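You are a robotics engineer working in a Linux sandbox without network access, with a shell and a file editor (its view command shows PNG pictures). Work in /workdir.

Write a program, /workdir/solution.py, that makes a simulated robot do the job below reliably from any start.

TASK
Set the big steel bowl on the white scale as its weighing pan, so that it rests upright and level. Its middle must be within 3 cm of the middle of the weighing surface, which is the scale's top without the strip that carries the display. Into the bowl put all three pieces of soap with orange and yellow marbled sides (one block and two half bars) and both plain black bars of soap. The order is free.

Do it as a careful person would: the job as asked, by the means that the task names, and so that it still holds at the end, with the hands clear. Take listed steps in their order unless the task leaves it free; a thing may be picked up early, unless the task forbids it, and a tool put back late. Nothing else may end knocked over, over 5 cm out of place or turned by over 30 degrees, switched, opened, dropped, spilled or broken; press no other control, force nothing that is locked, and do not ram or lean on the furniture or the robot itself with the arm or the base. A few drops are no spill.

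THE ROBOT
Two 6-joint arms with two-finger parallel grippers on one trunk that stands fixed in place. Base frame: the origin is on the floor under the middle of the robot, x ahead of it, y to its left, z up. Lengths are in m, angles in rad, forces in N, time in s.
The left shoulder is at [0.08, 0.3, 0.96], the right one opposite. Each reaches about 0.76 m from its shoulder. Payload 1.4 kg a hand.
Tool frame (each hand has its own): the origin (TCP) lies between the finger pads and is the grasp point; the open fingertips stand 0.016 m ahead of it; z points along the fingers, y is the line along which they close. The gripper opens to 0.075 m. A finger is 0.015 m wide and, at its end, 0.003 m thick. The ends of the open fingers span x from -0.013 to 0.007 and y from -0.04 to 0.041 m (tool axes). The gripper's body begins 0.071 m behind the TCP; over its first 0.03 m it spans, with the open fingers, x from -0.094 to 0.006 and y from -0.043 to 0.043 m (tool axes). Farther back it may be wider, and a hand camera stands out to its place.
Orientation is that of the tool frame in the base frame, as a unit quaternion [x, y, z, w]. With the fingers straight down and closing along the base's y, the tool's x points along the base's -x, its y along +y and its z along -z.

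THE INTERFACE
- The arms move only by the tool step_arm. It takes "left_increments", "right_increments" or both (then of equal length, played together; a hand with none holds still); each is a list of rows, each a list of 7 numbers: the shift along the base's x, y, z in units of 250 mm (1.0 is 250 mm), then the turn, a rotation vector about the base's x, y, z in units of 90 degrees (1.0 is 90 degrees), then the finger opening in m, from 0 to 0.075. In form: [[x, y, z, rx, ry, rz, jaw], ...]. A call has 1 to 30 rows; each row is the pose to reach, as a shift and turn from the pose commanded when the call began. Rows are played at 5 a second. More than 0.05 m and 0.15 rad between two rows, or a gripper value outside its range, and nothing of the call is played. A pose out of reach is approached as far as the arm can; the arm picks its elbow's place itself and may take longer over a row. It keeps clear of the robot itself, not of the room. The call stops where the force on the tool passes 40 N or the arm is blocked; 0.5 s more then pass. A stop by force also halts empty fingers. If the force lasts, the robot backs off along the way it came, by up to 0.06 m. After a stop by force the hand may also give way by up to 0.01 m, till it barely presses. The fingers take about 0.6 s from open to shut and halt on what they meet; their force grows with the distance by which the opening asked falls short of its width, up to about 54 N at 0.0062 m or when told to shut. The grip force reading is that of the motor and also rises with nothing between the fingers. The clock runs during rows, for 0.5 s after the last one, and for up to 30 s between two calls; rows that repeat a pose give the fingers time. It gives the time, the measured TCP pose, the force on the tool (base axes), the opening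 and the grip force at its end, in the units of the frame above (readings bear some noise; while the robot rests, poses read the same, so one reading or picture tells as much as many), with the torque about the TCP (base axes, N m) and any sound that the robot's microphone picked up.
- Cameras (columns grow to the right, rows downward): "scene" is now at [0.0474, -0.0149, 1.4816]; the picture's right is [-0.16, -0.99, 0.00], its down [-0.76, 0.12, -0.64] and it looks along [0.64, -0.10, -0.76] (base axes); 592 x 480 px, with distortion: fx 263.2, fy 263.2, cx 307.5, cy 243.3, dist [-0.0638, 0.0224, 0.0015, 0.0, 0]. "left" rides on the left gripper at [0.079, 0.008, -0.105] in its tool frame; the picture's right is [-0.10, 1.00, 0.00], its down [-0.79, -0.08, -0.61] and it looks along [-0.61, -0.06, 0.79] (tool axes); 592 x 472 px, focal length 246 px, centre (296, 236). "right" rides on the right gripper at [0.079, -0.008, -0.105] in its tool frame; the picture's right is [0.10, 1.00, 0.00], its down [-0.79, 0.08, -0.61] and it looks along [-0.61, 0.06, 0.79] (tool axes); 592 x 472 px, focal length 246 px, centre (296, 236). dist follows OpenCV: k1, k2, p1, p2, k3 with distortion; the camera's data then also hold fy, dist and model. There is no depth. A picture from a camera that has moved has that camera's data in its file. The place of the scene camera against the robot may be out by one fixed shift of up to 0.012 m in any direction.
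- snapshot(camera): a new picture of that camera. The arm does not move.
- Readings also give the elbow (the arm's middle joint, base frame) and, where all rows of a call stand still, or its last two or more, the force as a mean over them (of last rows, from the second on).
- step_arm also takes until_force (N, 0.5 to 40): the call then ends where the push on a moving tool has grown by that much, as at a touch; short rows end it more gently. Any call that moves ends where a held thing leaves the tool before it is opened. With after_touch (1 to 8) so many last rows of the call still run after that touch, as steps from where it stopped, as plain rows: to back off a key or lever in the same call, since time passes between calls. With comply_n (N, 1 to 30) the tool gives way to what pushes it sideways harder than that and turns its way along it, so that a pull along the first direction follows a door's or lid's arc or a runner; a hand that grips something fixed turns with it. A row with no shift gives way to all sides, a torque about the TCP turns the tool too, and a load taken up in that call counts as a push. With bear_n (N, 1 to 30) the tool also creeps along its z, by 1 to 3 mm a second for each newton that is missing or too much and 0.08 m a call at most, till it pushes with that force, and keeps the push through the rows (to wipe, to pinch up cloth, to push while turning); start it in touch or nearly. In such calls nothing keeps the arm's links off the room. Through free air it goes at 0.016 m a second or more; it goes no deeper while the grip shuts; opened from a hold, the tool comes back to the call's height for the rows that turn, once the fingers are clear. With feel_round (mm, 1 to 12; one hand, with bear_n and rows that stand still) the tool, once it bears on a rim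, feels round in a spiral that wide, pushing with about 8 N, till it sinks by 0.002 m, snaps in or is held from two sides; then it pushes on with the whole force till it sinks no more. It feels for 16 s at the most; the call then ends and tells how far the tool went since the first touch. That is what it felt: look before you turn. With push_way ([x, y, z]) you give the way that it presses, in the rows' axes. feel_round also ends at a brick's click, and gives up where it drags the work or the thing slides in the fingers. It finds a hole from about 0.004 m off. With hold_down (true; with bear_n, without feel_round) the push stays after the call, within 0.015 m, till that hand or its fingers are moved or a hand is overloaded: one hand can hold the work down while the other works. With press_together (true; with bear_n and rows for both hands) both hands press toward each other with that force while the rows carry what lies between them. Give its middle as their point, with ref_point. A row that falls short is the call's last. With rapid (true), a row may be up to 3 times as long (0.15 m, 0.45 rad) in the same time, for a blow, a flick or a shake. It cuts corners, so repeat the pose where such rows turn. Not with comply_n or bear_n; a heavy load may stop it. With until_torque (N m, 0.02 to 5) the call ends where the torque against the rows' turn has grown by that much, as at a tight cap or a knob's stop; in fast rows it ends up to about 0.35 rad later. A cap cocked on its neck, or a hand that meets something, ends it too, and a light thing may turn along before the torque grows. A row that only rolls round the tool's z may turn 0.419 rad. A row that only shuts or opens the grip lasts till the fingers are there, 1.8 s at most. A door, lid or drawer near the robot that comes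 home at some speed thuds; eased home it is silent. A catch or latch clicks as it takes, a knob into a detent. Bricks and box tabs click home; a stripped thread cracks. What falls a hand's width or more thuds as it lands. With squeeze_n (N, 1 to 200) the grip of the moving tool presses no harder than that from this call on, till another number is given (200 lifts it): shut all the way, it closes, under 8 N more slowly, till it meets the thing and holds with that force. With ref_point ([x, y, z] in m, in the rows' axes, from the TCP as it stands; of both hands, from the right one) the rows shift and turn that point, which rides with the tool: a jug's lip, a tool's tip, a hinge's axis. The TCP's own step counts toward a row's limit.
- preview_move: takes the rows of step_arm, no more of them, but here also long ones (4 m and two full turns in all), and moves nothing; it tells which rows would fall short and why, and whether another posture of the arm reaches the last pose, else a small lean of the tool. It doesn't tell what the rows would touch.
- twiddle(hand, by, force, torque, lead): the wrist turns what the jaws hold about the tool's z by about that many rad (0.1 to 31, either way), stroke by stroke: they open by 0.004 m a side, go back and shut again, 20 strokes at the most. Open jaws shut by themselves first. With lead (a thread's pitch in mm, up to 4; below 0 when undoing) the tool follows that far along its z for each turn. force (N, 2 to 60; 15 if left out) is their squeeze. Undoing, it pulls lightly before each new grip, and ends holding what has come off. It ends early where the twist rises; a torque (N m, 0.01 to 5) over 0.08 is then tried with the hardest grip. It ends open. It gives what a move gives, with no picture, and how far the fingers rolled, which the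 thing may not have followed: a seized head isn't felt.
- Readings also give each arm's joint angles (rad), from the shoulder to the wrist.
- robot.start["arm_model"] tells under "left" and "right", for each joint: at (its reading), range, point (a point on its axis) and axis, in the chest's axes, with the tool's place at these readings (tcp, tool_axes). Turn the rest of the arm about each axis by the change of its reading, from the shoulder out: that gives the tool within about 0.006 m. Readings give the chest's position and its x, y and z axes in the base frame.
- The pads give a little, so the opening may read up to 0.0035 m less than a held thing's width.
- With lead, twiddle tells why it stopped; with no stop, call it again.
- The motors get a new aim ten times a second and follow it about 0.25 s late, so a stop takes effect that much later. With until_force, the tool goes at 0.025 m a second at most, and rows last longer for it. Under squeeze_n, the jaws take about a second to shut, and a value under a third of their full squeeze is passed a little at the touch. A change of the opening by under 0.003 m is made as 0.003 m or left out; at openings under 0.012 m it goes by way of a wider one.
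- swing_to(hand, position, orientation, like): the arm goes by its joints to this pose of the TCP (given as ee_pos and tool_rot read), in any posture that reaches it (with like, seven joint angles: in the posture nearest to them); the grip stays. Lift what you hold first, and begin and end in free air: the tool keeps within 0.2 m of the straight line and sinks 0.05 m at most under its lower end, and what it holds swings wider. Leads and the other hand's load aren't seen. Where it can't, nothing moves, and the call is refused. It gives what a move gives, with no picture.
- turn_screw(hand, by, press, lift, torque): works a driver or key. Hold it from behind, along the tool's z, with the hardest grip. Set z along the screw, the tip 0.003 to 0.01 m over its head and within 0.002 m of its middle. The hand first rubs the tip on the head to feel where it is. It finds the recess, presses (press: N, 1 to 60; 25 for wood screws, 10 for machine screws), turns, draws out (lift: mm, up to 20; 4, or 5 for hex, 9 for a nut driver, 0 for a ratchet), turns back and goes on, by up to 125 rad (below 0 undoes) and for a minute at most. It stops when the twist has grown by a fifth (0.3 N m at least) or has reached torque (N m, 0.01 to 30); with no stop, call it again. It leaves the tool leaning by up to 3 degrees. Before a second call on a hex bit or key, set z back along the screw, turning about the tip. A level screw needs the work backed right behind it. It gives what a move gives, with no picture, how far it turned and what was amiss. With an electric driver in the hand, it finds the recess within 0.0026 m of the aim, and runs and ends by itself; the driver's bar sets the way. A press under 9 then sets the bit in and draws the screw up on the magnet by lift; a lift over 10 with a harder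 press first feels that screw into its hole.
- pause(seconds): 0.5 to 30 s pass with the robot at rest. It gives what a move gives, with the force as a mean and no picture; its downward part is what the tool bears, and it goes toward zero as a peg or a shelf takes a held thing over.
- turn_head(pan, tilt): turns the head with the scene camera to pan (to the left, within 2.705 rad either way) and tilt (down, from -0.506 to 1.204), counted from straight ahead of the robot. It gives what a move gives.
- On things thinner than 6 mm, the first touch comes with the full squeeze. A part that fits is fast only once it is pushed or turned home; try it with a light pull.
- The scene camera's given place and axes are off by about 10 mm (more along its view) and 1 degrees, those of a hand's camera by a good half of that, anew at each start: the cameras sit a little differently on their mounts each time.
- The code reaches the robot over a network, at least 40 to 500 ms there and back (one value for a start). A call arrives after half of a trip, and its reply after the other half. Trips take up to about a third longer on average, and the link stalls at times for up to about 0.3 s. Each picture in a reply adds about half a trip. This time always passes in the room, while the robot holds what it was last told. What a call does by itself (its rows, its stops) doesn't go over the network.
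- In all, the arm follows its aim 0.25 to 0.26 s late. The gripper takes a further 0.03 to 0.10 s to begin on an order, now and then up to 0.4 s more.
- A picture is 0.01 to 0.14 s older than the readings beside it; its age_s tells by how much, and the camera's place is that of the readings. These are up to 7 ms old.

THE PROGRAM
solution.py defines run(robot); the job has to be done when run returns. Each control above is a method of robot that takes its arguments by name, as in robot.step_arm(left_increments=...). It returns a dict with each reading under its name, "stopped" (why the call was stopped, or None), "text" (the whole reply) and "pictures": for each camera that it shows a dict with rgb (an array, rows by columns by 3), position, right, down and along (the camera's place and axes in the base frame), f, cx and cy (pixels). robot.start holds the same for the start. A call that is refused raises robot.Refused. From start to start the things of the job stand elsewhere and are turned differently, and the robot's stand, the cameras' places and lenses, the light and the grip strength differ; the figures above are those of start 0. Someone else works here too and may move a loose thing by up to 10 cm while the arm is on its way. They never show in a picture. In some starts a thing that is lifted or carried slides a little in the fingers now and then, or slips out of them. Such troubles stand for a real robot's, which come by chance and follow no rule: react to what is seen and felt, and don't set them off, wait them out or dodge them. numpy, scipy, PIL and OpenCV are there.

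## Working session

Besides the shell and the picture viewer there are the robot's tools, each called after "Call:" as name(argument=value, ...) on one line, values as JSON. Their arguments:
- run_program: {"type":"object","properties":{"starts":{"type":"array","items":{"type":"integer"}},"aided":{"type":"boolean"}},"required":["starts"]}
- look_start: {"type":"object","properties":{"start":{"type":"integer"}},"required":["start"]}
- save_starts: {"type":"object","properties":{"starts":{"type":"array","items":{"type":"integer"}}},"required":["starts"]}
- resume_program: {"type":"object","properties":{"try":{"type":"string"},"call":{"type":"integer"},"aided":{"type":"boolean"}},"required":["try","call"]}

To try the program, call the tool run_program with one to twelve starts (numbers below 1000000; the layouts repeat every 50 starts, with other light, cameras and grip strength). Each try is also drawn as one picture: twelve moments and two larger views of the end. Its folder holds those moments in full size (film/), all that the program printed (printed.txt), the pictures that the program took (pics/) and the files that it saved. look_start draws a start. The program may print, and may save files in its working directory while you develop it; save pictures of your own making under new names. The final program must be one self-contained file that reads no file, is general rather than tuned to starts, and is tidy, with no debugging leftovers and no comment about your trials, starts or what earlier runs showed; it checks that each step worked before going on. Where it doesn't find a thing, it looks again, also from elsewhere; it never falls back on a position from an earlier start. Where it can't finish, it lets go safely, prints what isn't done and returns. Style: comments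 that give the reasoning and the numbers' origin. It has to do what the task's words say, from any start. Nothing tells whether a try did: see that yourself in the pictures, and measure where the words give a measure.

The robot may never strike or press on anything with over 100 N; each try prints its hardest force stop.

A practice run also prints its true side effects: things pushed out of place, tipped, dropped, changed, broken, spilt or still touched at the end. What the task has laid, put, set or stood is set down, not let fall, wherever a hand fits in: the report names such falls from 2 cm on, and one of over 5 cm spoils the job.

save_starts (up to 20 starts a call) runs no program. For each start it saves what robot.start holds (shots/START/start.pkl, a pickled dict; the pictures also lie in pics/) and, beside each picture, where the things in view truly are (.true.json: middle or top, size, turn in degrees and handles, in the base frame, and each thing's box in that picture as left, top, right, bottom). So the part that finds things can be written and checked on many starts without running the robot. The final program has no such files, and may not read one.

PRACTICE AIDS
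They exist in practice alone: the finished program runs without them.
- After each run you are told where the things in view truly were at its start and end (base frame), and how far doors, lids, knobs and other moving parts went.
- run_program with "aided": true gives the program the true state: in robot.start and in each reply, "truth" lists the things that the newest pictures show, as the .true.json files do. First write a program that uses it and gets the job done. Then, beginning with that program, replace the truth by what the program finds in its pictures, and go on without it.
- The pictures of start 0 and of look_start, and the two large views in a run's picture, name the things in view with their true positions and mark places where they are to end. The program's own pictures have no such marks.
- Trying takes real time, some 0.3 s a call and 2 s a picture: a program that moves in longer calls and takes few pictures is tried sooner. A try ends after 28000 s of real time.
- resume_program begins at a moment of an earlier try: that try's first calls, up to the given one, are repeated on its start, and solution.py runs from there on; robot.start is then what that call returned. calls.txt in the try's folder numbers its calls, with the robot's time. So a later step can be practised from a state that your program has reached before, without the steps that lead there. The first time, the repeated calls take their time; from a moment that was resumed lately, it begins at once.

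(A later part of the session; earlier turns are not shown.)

```bash
cd /workdir; cat src/p5.py; cat dev/harness.py
```

```text
# ------------------------------------------------------------------------------------- job

HEAD_POSES = ((0, 0.9), (0.3, 0.8), (-0.3, 0.8), (0, 1.1))     # pan and tilt


class Job:
    def __init__(self, robot):
        self.robot = robot
        self.arms = self.left, self.right = Arm(robot, 'left'), Arm(robot, 'right')
        self.room = Room()
        self.camera_turn = self.camera_shift = None            # how the head camera is off on its mount
        self.views = {}                                        # the last one from each pose of the head
        self.carried = None                                    # the arm and kind of a piece taken since then
        self.setbacks = 0                                      # since the last step that worked
        self.attempts = dict.fromkeys(WANTED, 0)               # at each kind, since one went into the bowl

    @property
    def missing(self):
        """How many pieces of each kind are not in the bowl yet."""
        return WANTED - Counter(piece.kind for piece in self.room.pile)

    @staticmethod
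    def parking(arm):
        """Beside the bench's work area and out of the head camera's view."""
        return vector(0.25, 0.5 * arm.side, 1.1), hand_axes(0.7 * arm.side, 0.6)

    def raise_arms(self):
        """The hands begin low before the bench, so they rise before they go sideways."""
        for arm in self.arms:
            x, y, _ = arm.reading[0]
            arm.play([(vector(x - 0.04, y, 1.02), hand_axes(0, 0.3)), (vector(x - 0.03, y, 1.12), hand_axes(0, 0.7)),
                      self.parking(arm)])

    def park(self):
        for arm in self.arms:
            if length(arm.pose[0] - self.parking(arm)[0]) > 0.07:
                if self.setbacks:
                    arm.back_out()
                arm.travel(*self.parking(arm), self.room)
                if self.setbacks == 3:                         # it may have learnt from a wrong fit
                    arm.forget()

    # ---------------------------------------------------------------------------- looking

    def judged(self, view, piece=None):
        """Judge colours against the bare strip; close up, against the part that shares a piece's light."""
        room = self.room
        points = bench_grid(room.front + 0.02, 0.06, 0.008 if piece else 0.02)
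        if piece:
            covered = np.any([view.outline(thing.corners(), 8) for thing in room.pieces + [room.scale]], 0)
            bare = view.at(view.seen * ~covered, view.pixels(points[None]))[0]
            points = points[np.argsort(piece.gap(points) - bare)[:80]]
        view.judge_colours(points)
        return view

    def head_view(self, pan, tilt):
        self.robot.turn_head(pan=pan, tilt=tilt)
        view = View(self.robot.snapshot(camera='scene')['pictures']['scene'])
        if self.camera_turn is None:                           # about a degree
            self.camera_turn = rotation(view.squaring_turn(np.full(3, 0.02)) @ view.axes)
        view.axes = view.axes @ self.camera_turn
        if self.camera_shift is not None:
            view.position = view.position + self.camera_shift
        return view

    def find_station(self, view):
        """Find the bench's edge, the scale and the bowl. Tells whether all of them show."""
        room = self.room
        room.front = room.front or find_front(view)
        if room.front is None:
            return False
        self.judged(view)
        room.scale = room.scale or find_scale(view, room.front)
        bowl = room.scale and find_bowl(view, room)
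        if not bowl:
            return False
        if self.camera_shift is None:
            self.camera_shift = range_error(view, room, bowl)
            view.position = view.position + self.camera_shift
            room.front, room.scale = find_front(view) or room.front, refine_scale(view, room.scale)[0]
            bowl = refine_bowl(view, room, bowl, 0.008)[0]
        elif length(bowl.foot - room.pan) > 0.15 and refine_scale(view, room.scale)[1] < 0.5:
            room.scale = None                                  # it is uncovered, but not in its place
            return False
        room.put_bowl(bowl)
        return True

    def count_in(self, view, earlier):
        """Add the piece last carried to the pile, if it left the hand over the bowl and shows in it."""
        room, (arm, kind), self.carried = self.room, self.carried, None
        x, y, z = arm.parted.mean(0)
        if room.bowl.outside(vector(x, y, min(z, room.bowl.rim[2]))) > 0.015:
            return
        # One more piece changes 5 % of the bowl's mouth or more; grain changes none of it.
        if earlier and view.change(earlier, room.bowl.rim + 0.11 * FLAT_CIRCLE) < 0.015:
            return
        # One that slipped may have bounced out again.
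        if not self.setbacks or len(find_pieces(view, room, self.missing)) < sum(self.missing.values()):
            room.pile.append(resting_guess(kind, arm.parted, arm.held_width, room))

    def survey(self):
        """Look over the bench with the hands out of the way, turning the head till everything shows."""
        self.park()
        room, sightings = self.room, []
        for pose in HEAD_POSES:
            view = self.head_view(*pose)
            if sightings or self.find_station(view):
                self.judged(view)
                if self.carried:
                    self.count_in(view, self.views.get(pose))
                self.views[pose] = view
                sightings.append(find_pieces(view, room, self.missing))
                if len(sightings[-1]) == sum(self.missing.values()):
                    if not self.setbacks and not any(map(room.strayed, sightings[-1])):
                        room.settled, room.background = copy.deepcopy(sightings[-1]), view.without(sightings[-1])
                    break
        if not sightings:
            raise Setback('the scale and the bowl are not in sight')
        room.pieces = max(sightings, key=len)

    def scout(self):
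        """Look along the bench with the hands' cameras for soap that is hidden from the head."""
        room = self.room
        for arm, stations in ((self.left, (0.55, 0.3, 0.1)), (self.right, (-0.5, -0.3, -0.1))):
            for y in stations:
                arm.travel(vector(room.front - 0.02, y, 1.1), hand_axes(0, 0.45), room)
                view = self.judged(arm.look())
                view.hide(room.bowl.skin(), 8)
                room.pieces = room.pieces or find_pieces(view, room, self.missing)
            self.park()
            if room.pieces:
                return
        raise Setback('no more of the soap is in sight')

    def accept(self, arm, name, fits, shift, vague):
        """A thing shows shifted, so the hand is off by the opposite. But one that shows well away from
        its place may have been moved, so that is believed only once the head camera has looked again."""
        expected = 0.005 + 2.7 * arm.doubt[:2].max()
        if not fits or length(shift) > (0.055 if self.setbacks or arm.holding else expected):
            raise Setback('the %s is not where it was seen' % name)
        if length(shift[:2]) > expected:                       # which can't be the arm's doing
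            arm.covariance[9:11, 9:11] += np.outer(shift[:2], shift[:2])
        arm.learn(arm.slopes[:3], -shift, 0.001 ** 2 * np.eye(3) + np.outer(vague, vague))

    def sight_bowl(self, arm):
        """Set the arm's errors from the bowl's rim. Gives how far off the hand was."""
        view, bowl = arm.look(), self.room.bowl
        score, _, shift = arm.locate(bowl.rim, lambda centres, turns, blur: rim_score(view, centres, turns @ bowl.axes, blur))
        self.accept(arm, 'bowl', score > (0.22 if arm.holding else 0.27), shift, 0.01 * (bowl.rim - view.position))
        return length(shift)

    def sight_piece(self, arm, piece, first=False):
        """Set the arm's errors and the piece's pose from a close view. Gives the turn that it has made."""
        view, room, fits = self.judged(arm.look(), piece), self.room, []
        fallen = first and (self.setbacks > 0 or room.strayed(piece))
        for way, discount in other_ways(view, piece, room, fallen) if first else [(piece, 0)]:
            score, turn, shift = arm.locate(way.centre, lambda centres, turns, blur: box_score(
                view, way, centres, turns @ way.axes, blur), way.leans * (1 if first else 0.2))
            # A piece that leans has no known height, so its shift is its own and not the hand's.
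            found = Box(piece.kind, way.centre + shift * (first and way.leans), turn @ way.axes, way.size)
            # One view can't tell a small near face from a large far one; the head's view can.
            agreed = 0.5 * refine_box(self.views[HEAD_POSES[0]], found, 0.003)[1] if fallen else 0
            fits.append((score + agreed - discount, score, found, way.centre + shift - found.centre))
        _, score, found, shift = max(fits, key=lambda fit: fit[0])
        # Close up, marbled pieces score from 0.62 and black ones from 0.45. The clay bars come to 0.57.
        if score < 0.6 and colour_of(piece) == 'marbled' and piece.centre[0] > room.front + STOCK_FROM:
            room.decoys.append(piece)
            raise Setback('other soap was taken for the %s' % piece.kind)
        self.accept(arm, piece.kind, score > 0.4, shift, 0.045 * (found.centre - view.position))
        turn = found.axes @ piece.axes.T
        piece.centre, piece.axes, piece.size = found.centre, found.axes, found.size
        return turn

    # --------------------------------------------------------------------------- the bowl

    def bowl_goal(self):
        """The pan's middle. If that is at the end of the left arm's reach, up to 14 mm nearer."""
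        far = length((self.room.pan - shoulder(1))[:2])
        return Bowl(self.room.pan - (np.clip(0.3 * (far - 0.62), 0, 0.014), 0, 0))

    def bowl_is_set(self):
        """Within 23 mm of the middle: 3 cm are allowed, and the pictures may be 5 mm out."""
        return length(self.room.bowl.foot - self.room.pan) < 0.023

    def set_bowl(self):
        arm, room = self.right, self.room
        arm.change_target()
        take, put, tilt = plan_carry(arm, room.bowl, self.bowl_goal())
        grip = rim_grip(room.bowl, take, tilt)
        arm.set_opening(OPEN)
        arm.travel(*grip.pose(0.08), room)
        for _ in range(3):
            arm.move(*grip.pose(0.08))
            if self.sight_bowl(arm) < 0.005:
                break
        arm.approach(*grip.pose(0.04))
        arm.approach(*grip.pose())
        arm.take(room.bowl.skin(), grip.width)
        arm.lift(*grip.pose(up=room.pan[2] - room.bowl.foot[2] + 0.03))
        grip = rim_grip(self.bowl_goal(), put, tilt)
        for tries_left in (2, 1, 0):
            arm.move(*grip.pose(up=0.025), 0.015, 0.003)
            # The bowl's weight alone is worth 11 mm of lag. Relieved of it, the arm springs forward.
            arm.feel(-UP, 0.045, 0.012)
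            arm.move(*grip.pose(up=arm.pose[0][2] - grip.position[2]), 0.008)
            # Now that its height is known, the head camera can tell where the bowl is.
            room.put_bowl(self.bowl_goal())
            self.find_station(self.head_view(*HEAD_POSES[0]))
            miss = (self.bowl_goal().foot - room.bowl.foot) * (1, 1, 0)
            if length(miss) < 0.006 or not tries_left:
                break
            arm.move(*grip.pose(up=0.025), 0.015, 0.01)
            grip.position += miss
        arm.let_go()
        arm.play([(arm.aim[0] + 0.09 * grip.back, arm.aim[1])], 0.015)

    # --------------------------------------------------------------------------- the soap

    def next_piece(self):
        """A piece of the first kind that is wanted: the block, which would fall farthest if it
        toppled, needs the empty bowl, and the flat black bars lie best on top. A kind that has
        failed three times waits, as another piece may be in its way."""
        if not self.room.pieces:
            self.scout()
        # Of two of a kind, one that has strayed may lie on the other, so it goes first.
        return min(self.room.pieces, key=lambda piece: (
            self.attempts[piece.kind] // 3, list(WANTED).index(piece.kind), not self.room.strayed(piece), -piece.top))

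    def pick(self, arm, piece, grip):
        room = self.room
        arm.set_opening(OPEN)
        # The first look is from higher up, as the arm may come to rest 2 cm off.
        arm.travel(*arm.eased(*grip.pose(STAND_OFF, 0.025)), room)
        seen, turn = copy.copy(piece), self.sight_piece(arm, piece, first=True)
        grip.turn(piece.centre, turn)
        if length(piece.corners() - seen.corners()).max() > 0.004:
            grip = plan_transfer(arm, room, piece)
            arm.travel(*arm.eased(*grip.pose(STAND_OFF, 0.025)), room)
            grip.turn(piece.centre, self.sight_piece(arm, piece))
        arm.move(*grip.pose(STAND_OFF), tolerance=0.004)
        grip.turn(piece.centre, self.sight_piece(arm, piece))
        arm.opening = grip.opening
        for _ in range(3):
            arm.approach(*grip.pose(NEAR))
            grip.turn(piece.centre, self.sight_piece(arm, piece))
            if abs((grip.pose(NEAR)[0] - arm.pose[0]) @ grip.axes[:, 1]) < 0.004:
                break
        arm.approach(*grip.pose(NEAR / 2))
        arm.approach(*grip.pose())
        arm.take(piece.skin(), grip.width)
        room.pieces.remove(piece)
        self.carried = arm, piece.kind
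        arm.lift(*plan_lift(arm, room, grip))

    def lay(self, arm):
        room = self.room
        arm.change_target()
        lay = plan_lay(arm, room, arm.load, arm.held_width)
        lowest = placed(arm.load, *lay.pose())[:, 2].min()
        above = arm.eased(*lay.pose((room.bowl.foot[2] + RIM_HEIGHT + 0.02 - lowest) / lay.back[2]))
        arm.travel(*above, room)
        for _ in range(2):
            arm.move(*above, tolerance=0.004)
            if self.sight_bowl(arm) < 0.006:
                break
        # The last part of the way in is played straight on, so that no joint reverses before the feeling.
        arm.move(*lay.pose(FEEL_FROM + 0.015))
        arm.play([(arm.aim[0] - 0.015 * lay.back, arm.aim[1])], 0.01)
        pressed = arm.feel(-lay.back, (arm.pose[0] - lay.position) @ lay.back + room_below(room, lay, arm.load))
        arm.let_go(pressed * lay.back)
        arm.move(*lay.pose(FEEL_FROM), 0.01, 0.02)
        arm.move(*above, 0.015, 0.02)

    def transfer(self):
        piece = self.next_piece()
        self.attempts[piece.kind] += 1
        arms = [self.left] if piece.centre[1] > self.room.bowl.foot[1] + 0.1 else self.arms
        for arm in arms:
            arm.change_target()
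        grip, arm = min(((plan_transfer(arm, self.room, piece), arm) for arm in arms), key=lambda way: way[0].cost)
        self.pick(arm, piece, grip)
        self.lay(arm)
        self.attempts[piece.kind] = 0

    def undone(self):
        """What is left to do, in words."""
        left = ['%d of the %s pieces not known to be in the bowl' % (count, kind) for kind, count in self.missing.items()]
        return left if self.room.bowl and self.bowl_is_set() else ['the bowl not in the middle of the scale'] + left

    def step(self):
        """Look, and do the next thing. Tells whether there was nothing left to do."""
        self.survey()
        if not self.bowl_is_set():
            self.set_bowl()
        elif self.missing:
            self.transfer()
        else:
            return True
        self.setbacks = 0
        return False


def run(robot):
    job = Job(robot)
    job.raise_arms()
    for _ in range(30):                                        # seven rounds do it if nothing goes wrong
        try:
            if job.step():
                print('The bowl stands on the scale with all five pieces of soap in it.')
                return
        except (Setback, robot.Refused) as setback:
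            print('Looking again, because %s.' % setback)
            job.setbacks += 1
            if job.setbacks > 6:
                break
    try:
        job.park()
    except (Setback, robot.Refused) as setback:
        print('The hands could not be parked, because %s.' % setback)
    print('Not done: %s.' % '; '.join(job.undone()))


# ---- development harness (not part of the final program)
import pickle, time as _time, traceback as _tb
np.set_printoptions(precision=3, suppress=True, linewidth=200)
LOG = []; ST = dict(calls=0, truth=None, t=0)
def P(*a):
    print('[%d|%.0f]' % (ST['calls'], ST['t']), *a, file=DBG); DBG.flush()
DBG = open('debug.txt', 'w')
def yaw(p): return np.arctan2(p.axes[1, 0], p.axes[0, 0])
def mm(v): return np.round(np.array(v) * 1000).astype(int)
def dg(v): return np.round(np.degrees(v), 1)
class Spy:
    def __init__(s, r): s.r = r; s.start = r.start; s.Refused = r.Refused; ST['truth'] = r.start.get('truth')
    def __getattr__(s, name):
        def call(**k):
            a = getattr(s.r, name)(**k); ST['calls'] += 1; ST['t'] = a.get('time', ST['t'])
            if name == 'snapshot':
                ST['truth'] = a.get('truth'); ST['pic'] = list(a['pictures'].values())[0]
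            extra = [l for l in a['text'].split('\n') if name != 'snapshot' and l.strip() and not any(k in l for k in ('ee_pos','tool_rot','ft_force','wrist_torque','gripper_width','grasp_force','joint angles','elbow','chest','head pan','joints allow','time:','mean force','stops so far'))]
            if extra or a.get('stopped'): P('   !!', a.get('stopped'), [l.split('can: ')[-1] for l in extra])
            return a
        return call
def tru(*names):
    return [(o['name'][:14], mm(o.get('centre', o.get('top'))).tolist(), o.get('yaw'), o.get('tilt')) for o in ST['truth'] or [] if any(n in o['name'] for n in names)]
def wrap(owner, name, before=None, after=None):
    f = getattr(owner, name) if owner else globals()[name]
    def g(*a, **k):
        c = before(*a, **k) if before else None
        r = f(*a, **k)
        if after: after(r, c, *a, **k)
        return r
    if owner: setattr(owner, name, g)
    else: globals()[name] = g
def pose_txt(p, R):
    z = R[:, 2]; return 'p%s head %.0f tilt %.0f bank %.0f' % (mm(p), np.degrees(np.arctan2(-R[1, 0] + z[1], -R[0, 0] + z[0])), np.degrees(np.arccos(-z[2])), np.degrees(np.arcsin(R[2, 1])))
def snap(x):
    r = x[0] if isinstance(x, tuple) else x
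    v, r.background = r.background, None
    try: return copy.deepcopy(x)
    finally: r.background = v
def _survey(r, c, j):
    R = j.room
    P('SURVEY', *(['pan', mm(R.pan), 'yaw', dg(yaw(R.scale)), 'front', mm(R.front - R.pan[0])] if ST['calls'] < 10 else []), 'pile', len(R.pile), 'bowl', mm(R.bowl.foot - R.pan), ' '.join('%s%s%d/%d' % (p.kind[-8:].strip()[:4], mm(p.centre - R.pan * (1, 1, 0)).tolist(), int(np.degrees(yaw(p)) % 180), int(p.size[2] * 1000)) + 'L' * int(p.leans) for p in R.pieces).replace(', ', ','))
    if ST['truth'] and (ST['calls'] < 10 or j.setbacks or not j.missing or not R.pile): P('   truth', ' '.join('%s%s%s' % (o[0][:3] + o[0][-1], o[1], (int(o[2]), o[3])) for o in tru('bowl', 'pan', 'marbled', 'tar')).replace(', ', ','))
    LOG.append(dict(what='survey', pic=ST['pic'], truth=ST['truth'], room=snap(R), shift=j.camera_shift, axes=ST['axes'], call=ST['calls']))
wrap(Job, 'survey', after=_survey)
wrap(Job, 'head_view', after=lambda v, c, *a: ST.update(axes=v.axes))
def _st(r, c, j, view):
    if j.right.holding or not r:
        P('   station', r, j.room.bowl and j.room.scale and mm(j.room.bowl.foot - j.room.pan), 'goal', j.room.scale and mm(j.bowl_goal().foot - j.room.pan), tru('bowl')); LOG.append(dict(what='survey', label='held' if r else 'lost', pic=ST['pic'], truth=ST['truth'], room=snap(j.room), shift=j.camera_shift, axes=ST['axes'], call=ST['calls']))
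wrap(Job, 'find_station', after=_st)
def _look(v, c, arm, *a):
    ST['look'] = dict(pic=ST['pic'], truth=ST['truth'], position=v.position, axes=v.axes, seen=np.packbits(v.seen > 0), pose=arm.pose, reading=arm.reading, call=ST['calls'], fits=[], load=arm.load, width=arm.width)
wrap(Arm, 'look', after=_look)
def _loc(r, c, arm, pivot, score, *a):
    way = dict(zip(score.__code__.co_freevars, (x.cell_contents for x in score.__closure__))).get('way')
    ST['look']['fits'].append((pivot, *r, way and (r[1] @ way.axes, way.size)))
wrap(Arm, 'locate', after=_loc)
def _pre(j, arm, piece=None): return snap((j.room, piece))
def _sight(name):
    f = getattr(Job, name)
    def g(j, arm, *a, **k):
        c = snap((j.room, a[0] if a else None))
        try: return f(j, arm, *a, **k)
        finally: P('  ', name[6:], ' '.join('%.2f%s%d' % (x[1], mm(x[3]), round(dg(np.arctan2(x[2][1, 0], x[2][0, 0])))) + ('/%d' % dg(np.arccos(x[4][0][2, 2])) if x[4] and x[4][0][2, 2] < .9999 else '') for x in (ST['look']['fits'][:1] + sorted(ST['look']['fits'][1:], key=lambda x: -x[1])[:2])), 'err', mm(arm.pose[0] - arm.reading[0]), dg(turn_between(arm.reading[1], arm.pose[1]))); LOG.append(dict(ST['look'], what=name, room=c[0], piece=c[1], arm=arm.name))
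    setattr(Job, name, g)
_sight('sight_bowl'); _sight('sight_piece')
wrap(None, 'plan_transfer', after=lambda g, c, arm, room, piece, *a: P('GRIP', piece.kind, 'rel', mm(g.position - piece.centre), pose_txt(g.position, g.axes), 'w', mm(g.width), mm(g.opening), 'at', mm(piece.centre - room.pan * (1, 1, 0)), int(np.degrees(yaw(piece)) % 180), dg(np.arccos(min(1, piece.axes[2, 2]))), 'back', g.back, 'cost %.3f' % g.cost))
wrap(Job, 'lay', before=lambda *a: ST.update(lay=1), after=lambda *a: ST.update(lay=0))
def _lay(l, c, arm, room, load, *a):
    if len(arm.load): P('LAY', pose_txt(l.position - room.bowl.foot, l.axes), 'mid', mm(l.position + l.axes @ load.mean(0) - room.bowl.foot), 'back', l.back, 'cost %.3f' % l.cost); ST['layplan'] = l
wrap(None, 'plan_lay', after=_lay)
wrap(None, 'plan_carry', after=lambda r, c, *a: P('CARRY', dg(r)))
def _move(r, c, arm, p, R, *a, **k):
    MOVES.append(([length(p - q) for q in ST.pop('mv')], length(p - c), arm.holding, a[:1] == (0.01,) and len(a) == 1))
    if length(p - arm.pose[0]) > 0.005: P('   move miss', mm(p - arm.pose[0]), 'lead', mm(arm.aim[0] - arm.reading[0]), 'slack', mm(arm.slack(p, R)))
MOVES = []; PLAYS = []
wrap(Arm, 'move', before=lambda arm, *a, **k: (ST.update(mv=[]), arm.pose[0])[1], after=_move)
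def _play(r, c, arm, *a, **k):
    if 'trace' in ST: ST['trace'].append((arm.reading[0], arm.aim[0]))
    PLAYS.append((arm.side, joints_for(arm.side, *arm.aim)[0], joints_for(arm.side, *arm.reading)[0], arm.holding, 'trace' in ST, ST['calls'], arm.aim[0] - arm.reading[0]))
    if 'mv' in ST: ST['mv'].append(arm.pose[0])
wrap(Arm, 'play', after=_play)
def _feel(r, c, arm, way, *a, **k):
    T, C = np.array(ST.pop('trace')).transpose(1, 0, 2); lag = (C - T) @ way; l = ST.get('layplan')
    P('   feel', mm(r), 'lags', ' '.join(map(str, mm(lag[1:] - lag[0]))), 'side', mm((T[-1] - T[0]) - way * ((T[-1] - T[0]) @ way)), *(['above plan', mm((arm.pose[0] - l.position) @ l.back), 'range', mm(a[0] - FEEL_FROM)] if ST.get('lay') else []))
wrap(Arm, 'feel', before=lambda arm, *a, **k: ST.update(trace=[(arm.reading[0], arm.aim[0])]), after=_feel)
def peek(arm, label):
    if PEEK:
        arm.robot.snapshot(camera=arm.name); LOG.append(dict(what='peek', label=label, pic=ST['pic'], truth=ST['truth'], pose=arm.pose, call=ST['calls'], load=arm.load, camera=(arm.camera_at, arm.camera_axes), width=arm.width))
        if ST['truth']:
            near = sorted(tru('marbled', 'tar') if arm.name == 'left' else tru('bowl'), key=lambda o: length(np.array(o[1]) / 1000 - arm.pose[0]))[:1]
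            bowl = tru('bowl'); rel = np.array(bowl[0][1]) - (0, 0, 62) if bowl and label != 'took' and arm.name == 'left' else 0
            mid = arm.pose[0] + arm.pose[1] @ arm.load.mean(0) if arm.holding else None
            P('   peek', label, *[(o[0][:3], (np.array(o[1]) - rel).tolist(), *o[2:]) for o in near], *(['believed', mm(mid - ST['job'].room.bowl.foot), 'bowl', bowl[0][1:]] if label == 'release' and bowl and arm.name == 'left' else []))
wrap(Arm, 'take', after=lambda r, c, arm, *a: (P('   took', mm(arm.width)), peek(arm, 'took')))
wrap(Arm, 'let_go', before=lambda arm, *a: peek(arm, 'release'), after=lambda r, c, arm, *a: peek(arm, 'released'))
DROP = 0
_play0 = Arm.play; _rng = np.random.default_rng()
def _dropplay(arm, poses, *a, **k):
    d = ST.get('drop')
    if d is not None and arm.holding and arm.name == 'left' and length(poses[-1][0] - arm.aim[0]) > 0.03:
        if d >= 1: ST['drop'] = (d - 1) * .4
        if d < 1 or len(poses) > 1:
            d = ST.pop('drop')
            _play0(arm, poses[:max(1, int(len(poses) * d))] if len(poses) > 1 else [(arm.aim[0] + (.7 + .3 * d) * (poses[0][0] - arm.aim[0]), arm.aim[1])], *a, **k)
            P('DROP at', mm(placed(arm.load, *arm.pose).mean(0) - ST['job'].room.pan * (1, 1, 0)))
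            arm.opening = arm.width + 0.01; _play0(arm, [arm.aim], hold=4); arm.opening = 0; _play0(arm, [arm.aim], hold=4)
            return
    return _play0(arm, poses, *a, **k)
Arm.play = _dropplay
def _arm_drop(r, c, arm, *a):
    ST.pop('drop', 0)
    if arm.name == 'left' and not ST['job'].setbacks and _rng.random() < DROP: ST['drop'] = _rng.random() + (_rng.random() < .5)
wrap(Arm, 'take', after=_arm_drop)
wrap(None, 'plan_lift', after=lambda r, c, arm, room, grip: P('   lift', mm(r[0] - grip.position), 'from edge', mm((r[0] + r[1] @ arm.load.mean(0))[0] - room.front)))
_step = Job.step
def step(j):
    ST['job'] = j
    try: return _step(j)
    except Exception as e:
        P('SETBACK', e, [f.name for f in _tb.extract_tb(e.__traceback__) if f.name not in ('g', 'step')], [mm(a.pose[0]).tolist() for a in j.arms]); ST.pop('trace', 0); ST['lay'] = 0; raise
Job.step = step
_run = run
def run(robot):
    global PEEK
    PEEK = bool(robot.start.get('truth')); t0 = _time.process_time()
    try: _run(Spy(robot))
    finally:
        P('END cpu %.0f' % (_time.process_time() - t0))
        for e in LOG:
            for k in ('room', 'piece'):
                if e.get(k) is not None: e[k] = flat(e[k])
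        pickle.dump(LOG, open('log.pkl', 'wb')); pickle.dump((MOVES, PLAYS), open('moves.pkl', 'wb'))
def flat(o):
    if isinstance(o, (Room, Box, Bowl)): return {'_c': type(o).__name__, **{k: flat(v) for k, v in o.__dict__.items()}}
    return [flat(x) for x in o] if isinstance(o, list) else o
```

```bash
cd /workdir; ls; ls runs 2>/dev/null | tail -20; cat tools/dbg.sh; cat tools/lib.py; cat tools/show.py; cat /tmp/b3.py; cat /tmp/ed.py
```

```text
dev
exp
mk.sh
pics
runs
shots
solution.py
src
start0
tools
view
020_start19
020_start21
020_start22
020_start23
020_start24
021_start25
021_start26
021_start27
021_start28
021_start29
021_start30
022_start31
022_start32
022_start33
022_start35
023_start26
023_start27
023_start33
023_start34
023_start36
#!/bin/bash
# usage: dbg.sh RUNGLOB [regex]
for d in /workdir/runs/$1; do echo "== ${d##*/}"; grep -E "${2:-.}" $d/debug.txt | sed -E 's/\|[0-9]+\]/]/; s/ +/ /g; s/\[ /[/g; s/, /,/g' | cut -c1-${3:-200}; done
import sys,pickle,json,glob,time
sys.path.insert(0,'/workdir/tools')
from mont import mont
src=''.join(open(f).read() for f in sorted(glob.glob('/workdir/src/p?.py')))
open('/tmp/cat.py','w').write(src);exec(compile(src,'/tmp/cat.py','exec'))
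np.set_printoptions(precision=3,suppress=True,linewidth=200)
def start(n): return pickle.load(open(f'/workdir/shots/{n}/start.pkl','rb'))
def truth(n):
    d=json.load(open(f'/workdir/shots/{n}/pics/000_scene.true.json'));return d if isinstance(d,list) else d['things']
def T(t,name): return [o for o in t if name in o['name']]
def bgr(v,s=1,g=1):
    return cv2.resize((255*np.clip(v.rgb[...,::-1],0,1)**g).astype(np.uint8),None,fx=s,fy=s,interpolation=cv2.INTER_CUBIC)
def seg(im,v,A,B,col,s=1):
    a,b=[((v.pixels(np.array(P))+.5)*s-.5)*16 for P in(A,B)]
    for p,q in zip(a,b):
        if abs(np.r_[p,q]).max()<1e6:cv2.line(im,tuple(map(int,p)),tuple(map(int,q)),col,1,cv2.LINE_AA,4)
E12=[(a,b) for a in range(8) for b in range(a+1,8) if bin(a^b).count('1')==1]
def drawbox(im,v,b,col,s=1):
    C=b.corners();seg(im,v,C[[a for a,_ in E12]],C[[a for _,a in E12]],col,s)
def drawrim(im,v,foot,col,s=1):
    a=np.linspace(0,2*np.pi,80)
    for r in(RIM_OUTER,RIM_INNER):
        P=vector(r*np.cos(a),r*np.sin(a),RIM_HEIGHT)+foot;seg(im,v,P[:-1:2],P[1::2],col,s)
def true_room(t,bowl_on=True):
    pan=np.array(T(t,'pan')[0]['top']);o=pan*[1,1,0];k=[x for x in t if x['name']=='marbled soap bar'][0]
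    P=[Box('marbled block',k['centre'],np.radians(k['yaw']+28+90),[.044,.036,.089]),
       Box('marbled half bar',o+[-.066,.29,.916],np.radians(72),[.091,.023,.038]),Box('marbled half bar',o+[-.067,.289,.879],np.radians(72),[.091,.023,.038]),
       Box('black bar',o+[-.022,.147,.9005],np.pi/2,[.088,.058,.027]),Box('black bar',o+[-.026,.141,.8735],np.pi/2,[.088,.058,.027])]
    b=np.array(T(t,'bowl')[0]['centre'])
    r=Room();r.front,r.scale,r.bowl,r.pieces=pan[0]-.114,Box('scale',o+[.018,0,.869],0,SCALE),Bowl(pan if bowl_on else [b[0],b[1],BENCH]),P;return r
def true_stock(pan):
    o=pan*[1,1,0];return [Box('',o+[.016,.312,.901],0,[.06,.108,.082]),Box('',o+[.136,.444,.893],0,[.3,.09,.066]),Box('',o+[.205,.229,.893],0,[.3,.088,.066]),Box('',o+[.22,.34,.893],0,[.3,.09,.066])]
class Fake:
    def __init__(s,n): s.start=start(n)
def describe(R):
    z=R[:,2];return f'tilt {np.degrees(np.arccos(-z[2])):.0f}'
def parked():
    out=[]
    for d in sorted(glob.glob('/workdir/runs/012_start*')):
        L=pickle.load(open(d+'/log.pkl','rb'));n=int(d.split('start')[1]);out.append((n,L['scene']['pictures']['scene']))
    for n in(1,5,15):
        L=pickle.load(open(f'/workdir/runs/007_start{n}/log.pkl','rb'))
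        out.append((n,[e for e in L[1:] if 'scene' in e.get('pictures',{})][0]['pictures']['scene']))
    return out
def unflat(o):
    if isinstance(o,dict) and '_c' in o:
        r=object.__new__(globals()[o['_c']]);r.__dict__.update({'Bowl':{'axes':np.eye(3)},'Room':{'background':None,'settled':[],'decoys':[]}}.get(o['_c'],{}));r.__dict__.update({k:unflat(v) for k,v in o.items() if k!='_c'})
        if 'yaw' in o:r.axes=about(2,o['yaw'])
        return r
    return [unflat(x) for x in o] if isinstance(o,list) else o
def log(d):
    L=pickle.load(open(d+'/log.pkl','rb'))
    for e in L:
        e['run']=d
        for k in('room','piece'):
            if k in e:e[k]=unflat(e[k])
    return L
def view_of(e):
    if e['what']=='survey':
        v=View(e['pic']);v.axes=e.get('axes',v.axes);v.position=v.position+(0 if e['shift'] is None else e['shift']);return v
    if e['what']=='peek':
        p,R=e['pose'];return View(e['pic'],p+R@e['camera'][0],R@e['camera'][1])
    v=View(e['pic'],e['position'],e['axes']);v.seen=np.unpackbits(e['seen'])[:v.seen.size].reshape(v.seen.shape).astype(np.float32);return v
def drawpose(im,v,c,R,size,col,s=1):
    C=placed(CORNERS*size,c,R);seg(im,v,C[[a for a,_ in E12]],C[[a for _,a in E12]],col,s)
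def drawring(im,v,c,R,col,s=1):
    a=np.linspace(0,2*np.pi,120)
    for r in(RIM_OUTER,RIM_INNER):
        P=placed(vector(r*np.cos(a),r*np.sin(a),0),c,R);k=((P-v.position)@v.axes)[:,2]>0.02;k=k[:-1:2]&k[1::2];seg(im,v,P[:-1:2][k],P[1::2][k],col,s)
def picture(e):
    v=view_of(e);im=bgr(v,1,0.8)
    if e['what']=='survey':
        im=bgr(v,2);r=e['room'];drawrim(im,v,r.bowl.foot,(0,255,0),2);drawbox(im,v,r.scale,(0,0,255),2)
        for b in r.pieces:drawbox(im,v,b,(255,0,0),2)
        c=(v.pixels(r.pan+[0,0.1,0])*2).astype(int);im=im[max(0,c[1]-260):c[1]+212,max(0,c[0]-296):c[0]+296]
    elif e['what']=='peek':
        if len(e['load']):
            for q in v.pixels(placed(e['load'],*e['pose'])).astype(int):cv2.circle(im,tuple(map(int,q)),1,(255,0,0),-1)
    else:
        im[v.seen<.5]=im[v.seen<.5]*.6+(60,0,60)
        if e['fits']:
            k=int(np.argmax([f[1]-.0 for f in e['fits']]));pv,sc,tu,sh=e['fits'][k][:4]
            if e['what']=='sight_bowl':drawring(im,v,pv,e['room'].bowl.axes,(0,0,255));drawring(im,v,pv+sh,e['room'].bowl.axes,(0,255,0))
            else:
                p=e['piece'];drawpose(im,v,p.centre,p.axes,p.size,(0,0,255))
                if len(e['fits'][k])>4:drawpose(im,v,pv+sh,*e['fits'][k][4],(0,255,0))
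            cv2.putText(im,'%.2f'%sc,(3,40),0,.6,(0,255,255),2)
    cv2.putText(im,'%s %d %s'%(e['run'][-9:],e['call'],e.get('label',e['what'])),(3,18),0,.6,(0,255,255),2)
    return im
def crop(im,v,c,s,r=110):
    p=(v.pixels(np.array(c))*s).astype(int)+r*s;im=cv2.copyMakeBorder(im,r*s,r*s,r*s,r*s,0);p=np.clip(p,r*s,np.array(im.shape[1::-1])-r*s);return im[p[1]-r*s:p[1]+r*s,p[0]-r*s:p[0]+r*s]
exec(open('/workdir/tools/lib.py').read())
L=[e for d in sorted(glob.glob('/workdir/runs/'+sys.argv[1])) for e in log(d)]
L=[e for e in L if eval(sys.argv[2],dict(e,w=e['what'],l=e.get('label')))] if len(sys.argv)>2 else L
if len(sys.argv)>3:L=eval('L['+sys.argv[3]+']')
cols=int(sys.argv[4]) if len(sys.argv)>4 else 4;s=min(1,1500/cols/592)
cv2.imwrite('/workdir/view/a.png',mont([cv2.resize(picture(e),None,fx=s,fy=s,interpolation=cv2.INTER_AREA) for e in L],cols));print(len(L))
exec(open('/workdir/tools/lib.py').read())
job=Job(Fake(0));rows=[]
for d in sorted(glob.glob('/workdir/runs/'+sys.argv[1])):
    for e in log(d):
        if e['what']!='sight_piece' or colour_of(e['piece'])!='marbled' or not e['fits']:continue
        job.room=e['room'];p=e['piece'];v=job.judged(view_of(e),p);best=[]
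        for pv,sc,tu,sh,(ax,size) in e['fits']:
            b=Box(p.kind,pv+sh,ax,size);best.append((box_score(v,b,b.centre[None],ax[None],0)[0],sc,weighted(*face_colours(v,b,b.centre[None],ax[None]),.1)[0]))
        true=[o for o in T(e['truth'],'marbled') if length(np.array(o['centre'])-p.centre)<.05]
        rows.append((bool(true),d[-7:],e['call'],*max(best)))
for t in(True,False):
    X=np.array([r[3:] for r in rows if r[0]==t]);print(t,len(X));print(np.percentile(X,[0,2,10,50,90,100],axis=0).round(2).T)
print([(r[0],r[1][-2:],r[2],*np.round(r[3::2],2).tolist()) for r in rows if (not r[0] and r[3]>.55) or (r[0] and r[3]<.65)])
def sub(f,a,b):
    f='/workdir/'+f;s=open(f).read();assert s.count(a)==1,(f,a,s.count(a));open(f,'w').write(s.replace(a,b))
def between(f,a,b,new):
    f='/workdir/'+f;s=open(f).read();assert s.count(a)==1,(f,a,s.count(a));i=s.index(a);j=s.index(b,i) if b else len(s);open(f,'w').write(s[:i]+new+s[j:])
```

```bash
cd /workdir; tools/dbg.sh 023_start26 "SETBACK|SURVEY|truth|GRIP|piece|bowl|took" 210 | head -90
```

```text
== 023_start26
[4] SURVEY pan [595 -22 878] yaw -0.1 front -113 pile 0 bowl [25 -232 -18] lack[-21,142,874]91/27 lack[-21,142,900]91/27 half[-66,287,879]71/37 half[-66,287,916]71/37 ed b[-66,395,904]4/88
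[4] truth steb[640,-260,922](-90,0) kit [612,-30,878](90,None) marh[546,260,916](-90,0) marh[545,259,879](-90,0) marb[546,368,904](145,0) tarr[590,117,900](-90,0) tarr[586,111,873](-90,0)
[12] bowl 0.49[18 -3 0]1 err [-17 1 5] [1. -1.2 -0.5]
[15] bowl 0.51[3 -1 0]1 err [-19 2 6] [1.1 -1.2 -1. ]
[20] took 14
[21] peek took ('ste',[639,-256,924],-90.0,2)
[64] SURVEY pile 0 bowl [-3 7 0] lack[-20,141,874]97/27 lack[-20,141,900]97/27 half[-66,287,879]71/37 half[-66,287,916]71/37 ed b[-65,395,904]4/88
[64] truth steb[611,-23,940](-90,0) kit [612,-30,878](90,None) marh[546,260,916](-90,0) marh[545,259,879](-90,0) marb[546,368,904](145,0) tarr[590,117,900](-90,0) tarr[586,111,873](-90,0)
[64] GRIP marbled block rel [-2 0 30] p[528 374 934] head 4 tilt 40 bank 0 w 35 63 at [-65 395 904] 4 0.0 back [-0.407 -0.03 0.913] cost 0.062
[67] piece 0.86[-8 -4 -6]2 0.77[14 -8 3]-8 err [12 5 13] [0.9 -3.3 0.5]
[69] piece 0.79[5 -6 12]-11 err [7 11 4] [1. -3.4 1.1]
[72] piece 0.83[-3 8 -5]4 err [9 4 10] [1.2 -3.9 0.9]
[75] piece 0.85[-1 1 0]1 err [9 3 11] [1.2 -4. 0.8]
[80] SETBACK the fingers shut to 0 mm instead of 35 mm ['transfer','pick','take'] [[530,375,934],[250,-500,1105]]
[84] SURVEY pile 0 bowl [-3 7 0] lack[-20,144,874]91/27 lack[-20,144,900]91/27 half[-66,287,879]71/37 half[-66,287,916]71/37 ed b[-46,416,904]57/88
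[84] truth steb[611,-23,940](-90,0) kit [612,-30,878](90,None) marh[546,260,916](-90,0) marh[545,259,879](-90,0) marb[563,387,904](121,0) tarr[590,117,900](-90,0) tarr[586,111,873](-90,0)
[84] GRIP marbled block rel [-3 2 31] p[547 396 935] head -23 tilt 45 bank 0 w 42 70 at [-46 416 904] 57 0.0 back [-0.44 0.185 0.879] cost 0.084
[87] piece 0.84[20 -6 9]2 0.93[-7 6 -9]2/64 0.93[-9 3 -9]-4/64 err [-11 12 4] [1.8 -3.6 0.8]
[90] piece 0.95[1 3 1]6 err [-12 10 5] [1.5 -3.7 0.8]
[93] piece 0.91[2 -1 -2]1 err [-12 10 6] [1.4 -3.6 1. ]
[96] took 44
[97] peek took ('mar',[565,385,905],127.0,0)
[102] bowl 0.45[32 3 3]0 err [-25 2 12] [-1.7 -3.8 1.1]
[105] bowl 0.50[3 2 4]0 err [-28 1 11] [-1.5 -3.8 1.1]
[125] peek release ('mar',[9,27,54],54.0,44) believed [9 29 61] bowl ([611,-23,940],-90.0,0)
[133] SURVEY pile 1 bowl [-10 11 0] lack[-20,144,874]91/27 lack[-20,144,900]91/27 half[-67,287,879]71/37 half[-67,287,916]71/37
[133] GRIP marbled half bar rel [-8 -24 4] p[521 241 920] head 67 tilt 40 bank -4 w 22 50 at [-67 287 916] 71 0.0 back [-0.218 -0.352 0.91 ] cost 0.067
[136] piece 0.75[26 3 -4]1 err [6 4 3] [-0.6 -4.1 0.5]
[136] SETBACK the marbled half bar is not where it was seen ['transfer','pick','sight_piece','accept'] [[505,220,1008],[250,-500,1105]]
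[140] SURVEY pile 1 bowl [-10 11 0] lack[-20,144,874]91/27 lack[-20,144,900]91/27 half[-66,287,879]71/37 half[-66,287,916]71/37
[140] truth steb[602,-19,940](-91,0) marh[546,260,916](-90,0) marh[545,259,879](-90,0) marb[600,-19,901](-71,90) tarr[590,117,900](-90,0) tarr[586,111,873](-90,0)
[140] GRIP marbled half bar rel [-8 -24 4] p[521 241 920] head 67 tilt 40 bank -4 w 22 50 at [-66 287 916] 71 0.0 back [-0.214 -0.349 0.912] cost 0.066
[143] piece 0.74[25 2 -4]1 0.70[-9 -8 7]-8/66 0.69[-7 -13 8]-1/41 err [-16 7 3] [-0.4 -3.8 0.3]
[145] piece 0.78[6 9 -2]0 err [-18 4 4] [-0.3 -3.9 0.2]
[148] piece 0.76[-2 1 2]-2 err [-17 4 2] [-0.1 -3.8 0.2]
[152] piece 0.71[2 5 -4]3 err [-17 3 4] [-0.1 -3.9 0.3]
[156] took 22
[157] peek took ('mar',[548,260,916],-93.0,4)
[158] SETBACK the load slipped out of the fingers ['transfer','pick','lift','move','_dropplay','play'] [[528,259,952],[250,-500,1105]]
[162] SURVEY pile 1 bowl [-10 11 0] lack[-20,144,874]91/27 lack[-20,144,900]91/27 half[-65,292,879]69/37 half[-65,292,916]69/37
[162] truth steb[602,-19,940](-91,0) marh[552,277,915](-95,0) marh[546,259,879](-90,0) marb[600,-19,901](-71,90) tarr[590,117,900](-90,0) tarr[586,111,873](-90,0)
[162] GRIP marbled half bar rel [-9 -24 4] p[522 246 920] head 66 tilt 40 bank -4 w 22 50 at [-65 292 916] 69 0.0 back [-0.213 -0.346 0.914] cost 0.068
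[165] piece 0.76[21 16 -5]-4 0.83[7 -1 -15]-2/61 0.81[-1 -1 11]-1/47 err [-22 -6 5] [-0.2 -3.7 0.5]
[168] piece 0.74[4 8 -4]0 err [-23 -9 6] [0. -3.7 0.4]
[172] piece 0.71[2 6 -2]-1 err [-24 -11 7] [0.2 -3.8 0.6]
[177] took 22
[178] peek took ('mar',[554,276,916],-99.0,4)
[182] bowl 0.44[16 1 0]2 err [-19 1 9] [-1.3 -3.2 0.9]
[185] bowl 0.48[4 1 1]0 err [-22 0 9] [-1.2 -3.3 0.8]
[203] peek release ('mar',[9,34,59],174.0,11) believed [9 34 57] bowl ([602,-19,940],-91.0,0)
[211] SURVEY pile 2 bowl [-10 11 0] lack[-20,144,874]91/27 lack[-20,144,900]91/27 half[-64,288,878]71/37
[211] GRIP marbled half bar rel [-8 -24 5] p[523 242 883] head 71 tilt 41 bank -6 w 22 50 at [-64 288 878] 71 0.0 back [-0.226 -0.352 0.909] cost 0.079
[214] piece 0.86[7 -3 2]-1 0.51[14 -2 -2]-2 err [-17 5 4] [-0.2 -3.7 0.3]
[216] piece 0.84[-1 -1 1]0 err [-16 6 4] [-0.3 -3.7 0.6]
[219] piece 0.82[-1 2 0]-1 err [-15 4 4] [-0.3 -3.8 0.5]
[224] took 21
[225] peek took ('mar',[548,259,880],-91.0,6)
[230] bowl 0.52[12 -3 10]-2 err [-24 5 -1] [-0.7 -2.5 1. ]
[233] bowl 0.56[1 3 -10]2 err [-23 3 7] [-0.9 -2.9 1. ]
[254] peek release ('mar',[-2,-50,44],-141.0,52) believed [1 -56 45] bowl ([604,-20,940],-90.0,0)
[263] SURVEY pile 3 bowl [-7 11 0] lack[-19,142,874]97/27 lack[-19,142,900]97/27
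[263] GRIP black bar rel [-3 25 10] p[572 145 910] head -78 tilt 52 bank 1 w 58 75 at [-19 142 900] 97 0.0 back [-0.121 0.517 0.847] cost 0.084
[267] piece 0.73[6 5 1]-8 err [-19 3 5] [0.8 -3.3 0.6]
[267] GRIP black bar rel [0 25 8] p[576 146 909] head -77 tilt 53 bank 1 w 58 75 at [-19 142 900] 90 0.0 back [-0.139 0.53 0.836] cost 0.099
[269] piece 0.76[2 5 2]0 err [-21 2 5] [0.7 -3.6 0.5]
[271] piece 0.71[1 2 4]-1 err [-21 2 2] [0.6 -3.6 0.5]
[275] piece 0.66[-1 -2 0]-1 err [-20 2 2] [0.5 -3.7 0.4]
[280] took 60
[281] peek took ('tar',[594,119,901],-80.0,0)
[288] bowl 0.09[8 -16 8]2 err [-14 1 10] [-1.6 -3.5 0.9]
[288] SETBACK the bowl is not where it was seen ['transfer','lay','sight_bowl','accept'] [[507,-4,1058],[250,-500,1105]]
[292] peek release ('tar',[-39,294,34],-80.0,0) believed [-5 135 25] bowl ([630,-177,929],-85.0,9)
[299] SURVEY pile 3 bowl [17 -134 -9] lack[-19,142,874]99/27 lack[-19,142,900]99/27
[299] truth steb[630,-177,929](-85,9) kit [612,-30,878](90,None) marh[621,-131,902](-143,52) marh[632,-220,899](-139,43) marb[628,-173,889](-74,95) tarr[592,117,900](-80,0) tarr[586,111,873](-90,0)
[304] bowl 0.46[9 -5 -3]-1 err [-20 6 8] [1.1 -1. -1. ]
[307] bowl 0.47[4 -2 -2]-3 err [-23 8 10] [1.1 -1. -0.9]
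[310] bowl 0.49[0 1 0]-3 err [-24 7 10] [1. -1.1 -0.9]
[319] took 15
[320] peek took ('ste',[631,-179,930],-87.0,11)
[371] SURVEY pile 3 bowl [-5 10 0] lack[-19,142,874]97/27 lack[-19,142,900]97/27
[371] GRIP black bar rel [-3 25 9] p[573 146 909] head -78 tilt 51 bank 2 w 58 75 at [-19 142 900] 97 0.0 back [-0.136 0.512 0.848] cost 0.085
[375] piece 0.73[7 3 0]2 err [-20 4 4] [0.7 -3.8 0.5]
[377] piece 0.71[-1 3 -3]0 err [-19 4 8] [0.5 -4.4 0.5]
[380] piece 0.70[2 0 5]0 err [-21 4 4] [0.4 -4.1 0.7]
[384] took 60
[385] peek took ('tar',[592,117,900],-79.0,0)
[392] bowl 0.46[7 -1 -1]0 err [-20 3 11] [-1.5 -3.7 0.8]
[395] bowl 0.47[2 2 0]0 err [-22 1 11] [-1.4 -3.7 0.9]
[408] peek release ('tar',[-20,-15,80],-25.0,7) believed [-18 -15 81] bowl ([607,-20,940],-84.0,0)
```

```bash
cd /workdir; tools/dbg.sh 023_start36 "SETBACK|SURVEY|truth|GRIP|piece|bowl|took" 210 | head -30
```

```text
== 023_start36
[4] SURVEY pan [535 -108 878] yaw 0.8 front -115 pile 0 bowl [20 -329 -18] lack[-23,143,874]92/27 lack[-23,143,900]92/27 half[-68,290,879]74/37 half[-68,290,916]74/37 ed b[-64,460,904]125/88
[4] truth steb[573,-456,922](-173,0) kit [562,-130,878](90,None) marh[496,160,916](-90,0) marh[495,159,879](-90,0) marb[499,328,904](17,0) tarr[540,17,900](-90,0) tarr[536,11,873](-90,0)
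[10] bowl 0.40[25 -23 7]-2 err [-23 18 -1] [-1.7 0.1 -3.4]
[13] bowl 0.45[3 -4 2]1 err [-24 21 -1] [-2. 0.2 -3.1]
[19] bowl 0.46[1 1 1]-1 err [-24 20 -1] [-2.1 0. -3.1]
[25] took 13
[26] peek took ('ste',[574,-454,923],-174.0,1)
[52] SURVEY pile 0 bowl [-1 9 0] lack[-23,143,874]90/27 lack[-23,143,900]90/27 half[-68,290,879]74/37 half[-68,290,916]74/37 ed b[-64,460,904]125/88
[52] truth steb[556,-120,940](-167,0) kit [562,-130,878](90,None) marh[496,160,916](-90,0) marh[495,159,879](-90,0) marb[499,328,904](17,0) tarr[540,17,900](-90,0) tarr[536,11,873](-90,0)
[52] GRIP marbled block rel [-4 5 30] p[467 357 934] head 126 tilt 14 bank 0 w 35 63 at [-64 460 904] 125 0.0 back [-0.088 0.121 0.989] cost 0.039
[55] piece 0.85[24 -28 5]7 0.68[26 -33 -3]6 err [-2 -4 -2] [-0.2 0.7 -2. ]
[55] SETBACK the marbled block is not where it was seen ['transfer','pick','sight_piece','accept'] [[458,362,1023],[252,-498,1105]]
[59] SURVEY pile 0 bowl [-1 9 0] lack[-23,143,874]90/27 lack[-23,143,900]90/27 half[-68,290,879]74/37 half[-68,290,916]74/37 ed b[-64,460,904]125/88
[59] truth steb[556,-120,940](-167,0) kit [562,-130,878](90,None) marh[496,160,916](-90,0) marh[495,159,879](-90,0) marb[499,328,904](17,0) tarr[540,17,900](-90,0) tarr[536,11,873](-90,0)
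[59] GRIP marbled block rel [-4 5 30] p[467 357 934] head 126 tilt 14 bank -0 w 35 63 at [-64 460 904] 125 0.0 back [-0.087 0.12 0.989] cost 0.039
[62] piece 0.93[29 -28 -1]7 0.99[1 0 -1]-1 0.96[9 -11 -5]3/88 err [-30 24 0] [-0.2 0. -2. ]
[68] piece 0.87[0 1 3]0 err [-30 23 -1] [-0.3 0. -2.1]
[74] piece 0.73[1 -2 1]0 err [-30 24 -1] [-0.3 0. -2.1]
[85] took 35
[86] peek took ('mar',[496,325,905],14.0,0)
[91] bowl 0.40[19 -18 3]-1 err [-21 18 -4] [1.1 -0.4 -2.1]
[96] bowl 0.45[-1 -1 -1]0 err [-20 19 -3] [1.1 -0.7 -2. ]
[112] peek release ('mar',[-8,12,46],-150.0,58) believed [-12 6 47] bowl ([556,-120,940],-167.0,0)
[120] SURVEY pile 1 bowl [-1 9 0] lack[-23,143,874]90/27 lack[-23,143,900]90/27 half[-68,290,879]74/37 half[-68,290,916]74/37
[120] GRIP marbled half bar rel [-7 -25 5] p[460 157 920] head 66 tilt 40 bank -8 w 22 50 at [-68 290 916] 74 0.0 back [-0.28 -0.322 0.904] cost 0.073
[123] piece 0.47[4 -22 -7]-7 err [-20 37 3] [0.9 1.8 -1.5]
[123] GRIP marbled half bar rel [-10 -24 4] p[457 158 920] head 63 tilt 41 bank -7 w 22 50 at [-68 290 916] 67 0.0 back [-0.287 -0.309 0.907] cost 0.077
[125] piece 0.54[-3 -3 2]0 err [-18 38 3] [1. 1.8 -1.3]
[128] piece 0.54[-2 -3 -1]3 err [-17 40 5] [1.1 1.8 -1.2]
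```

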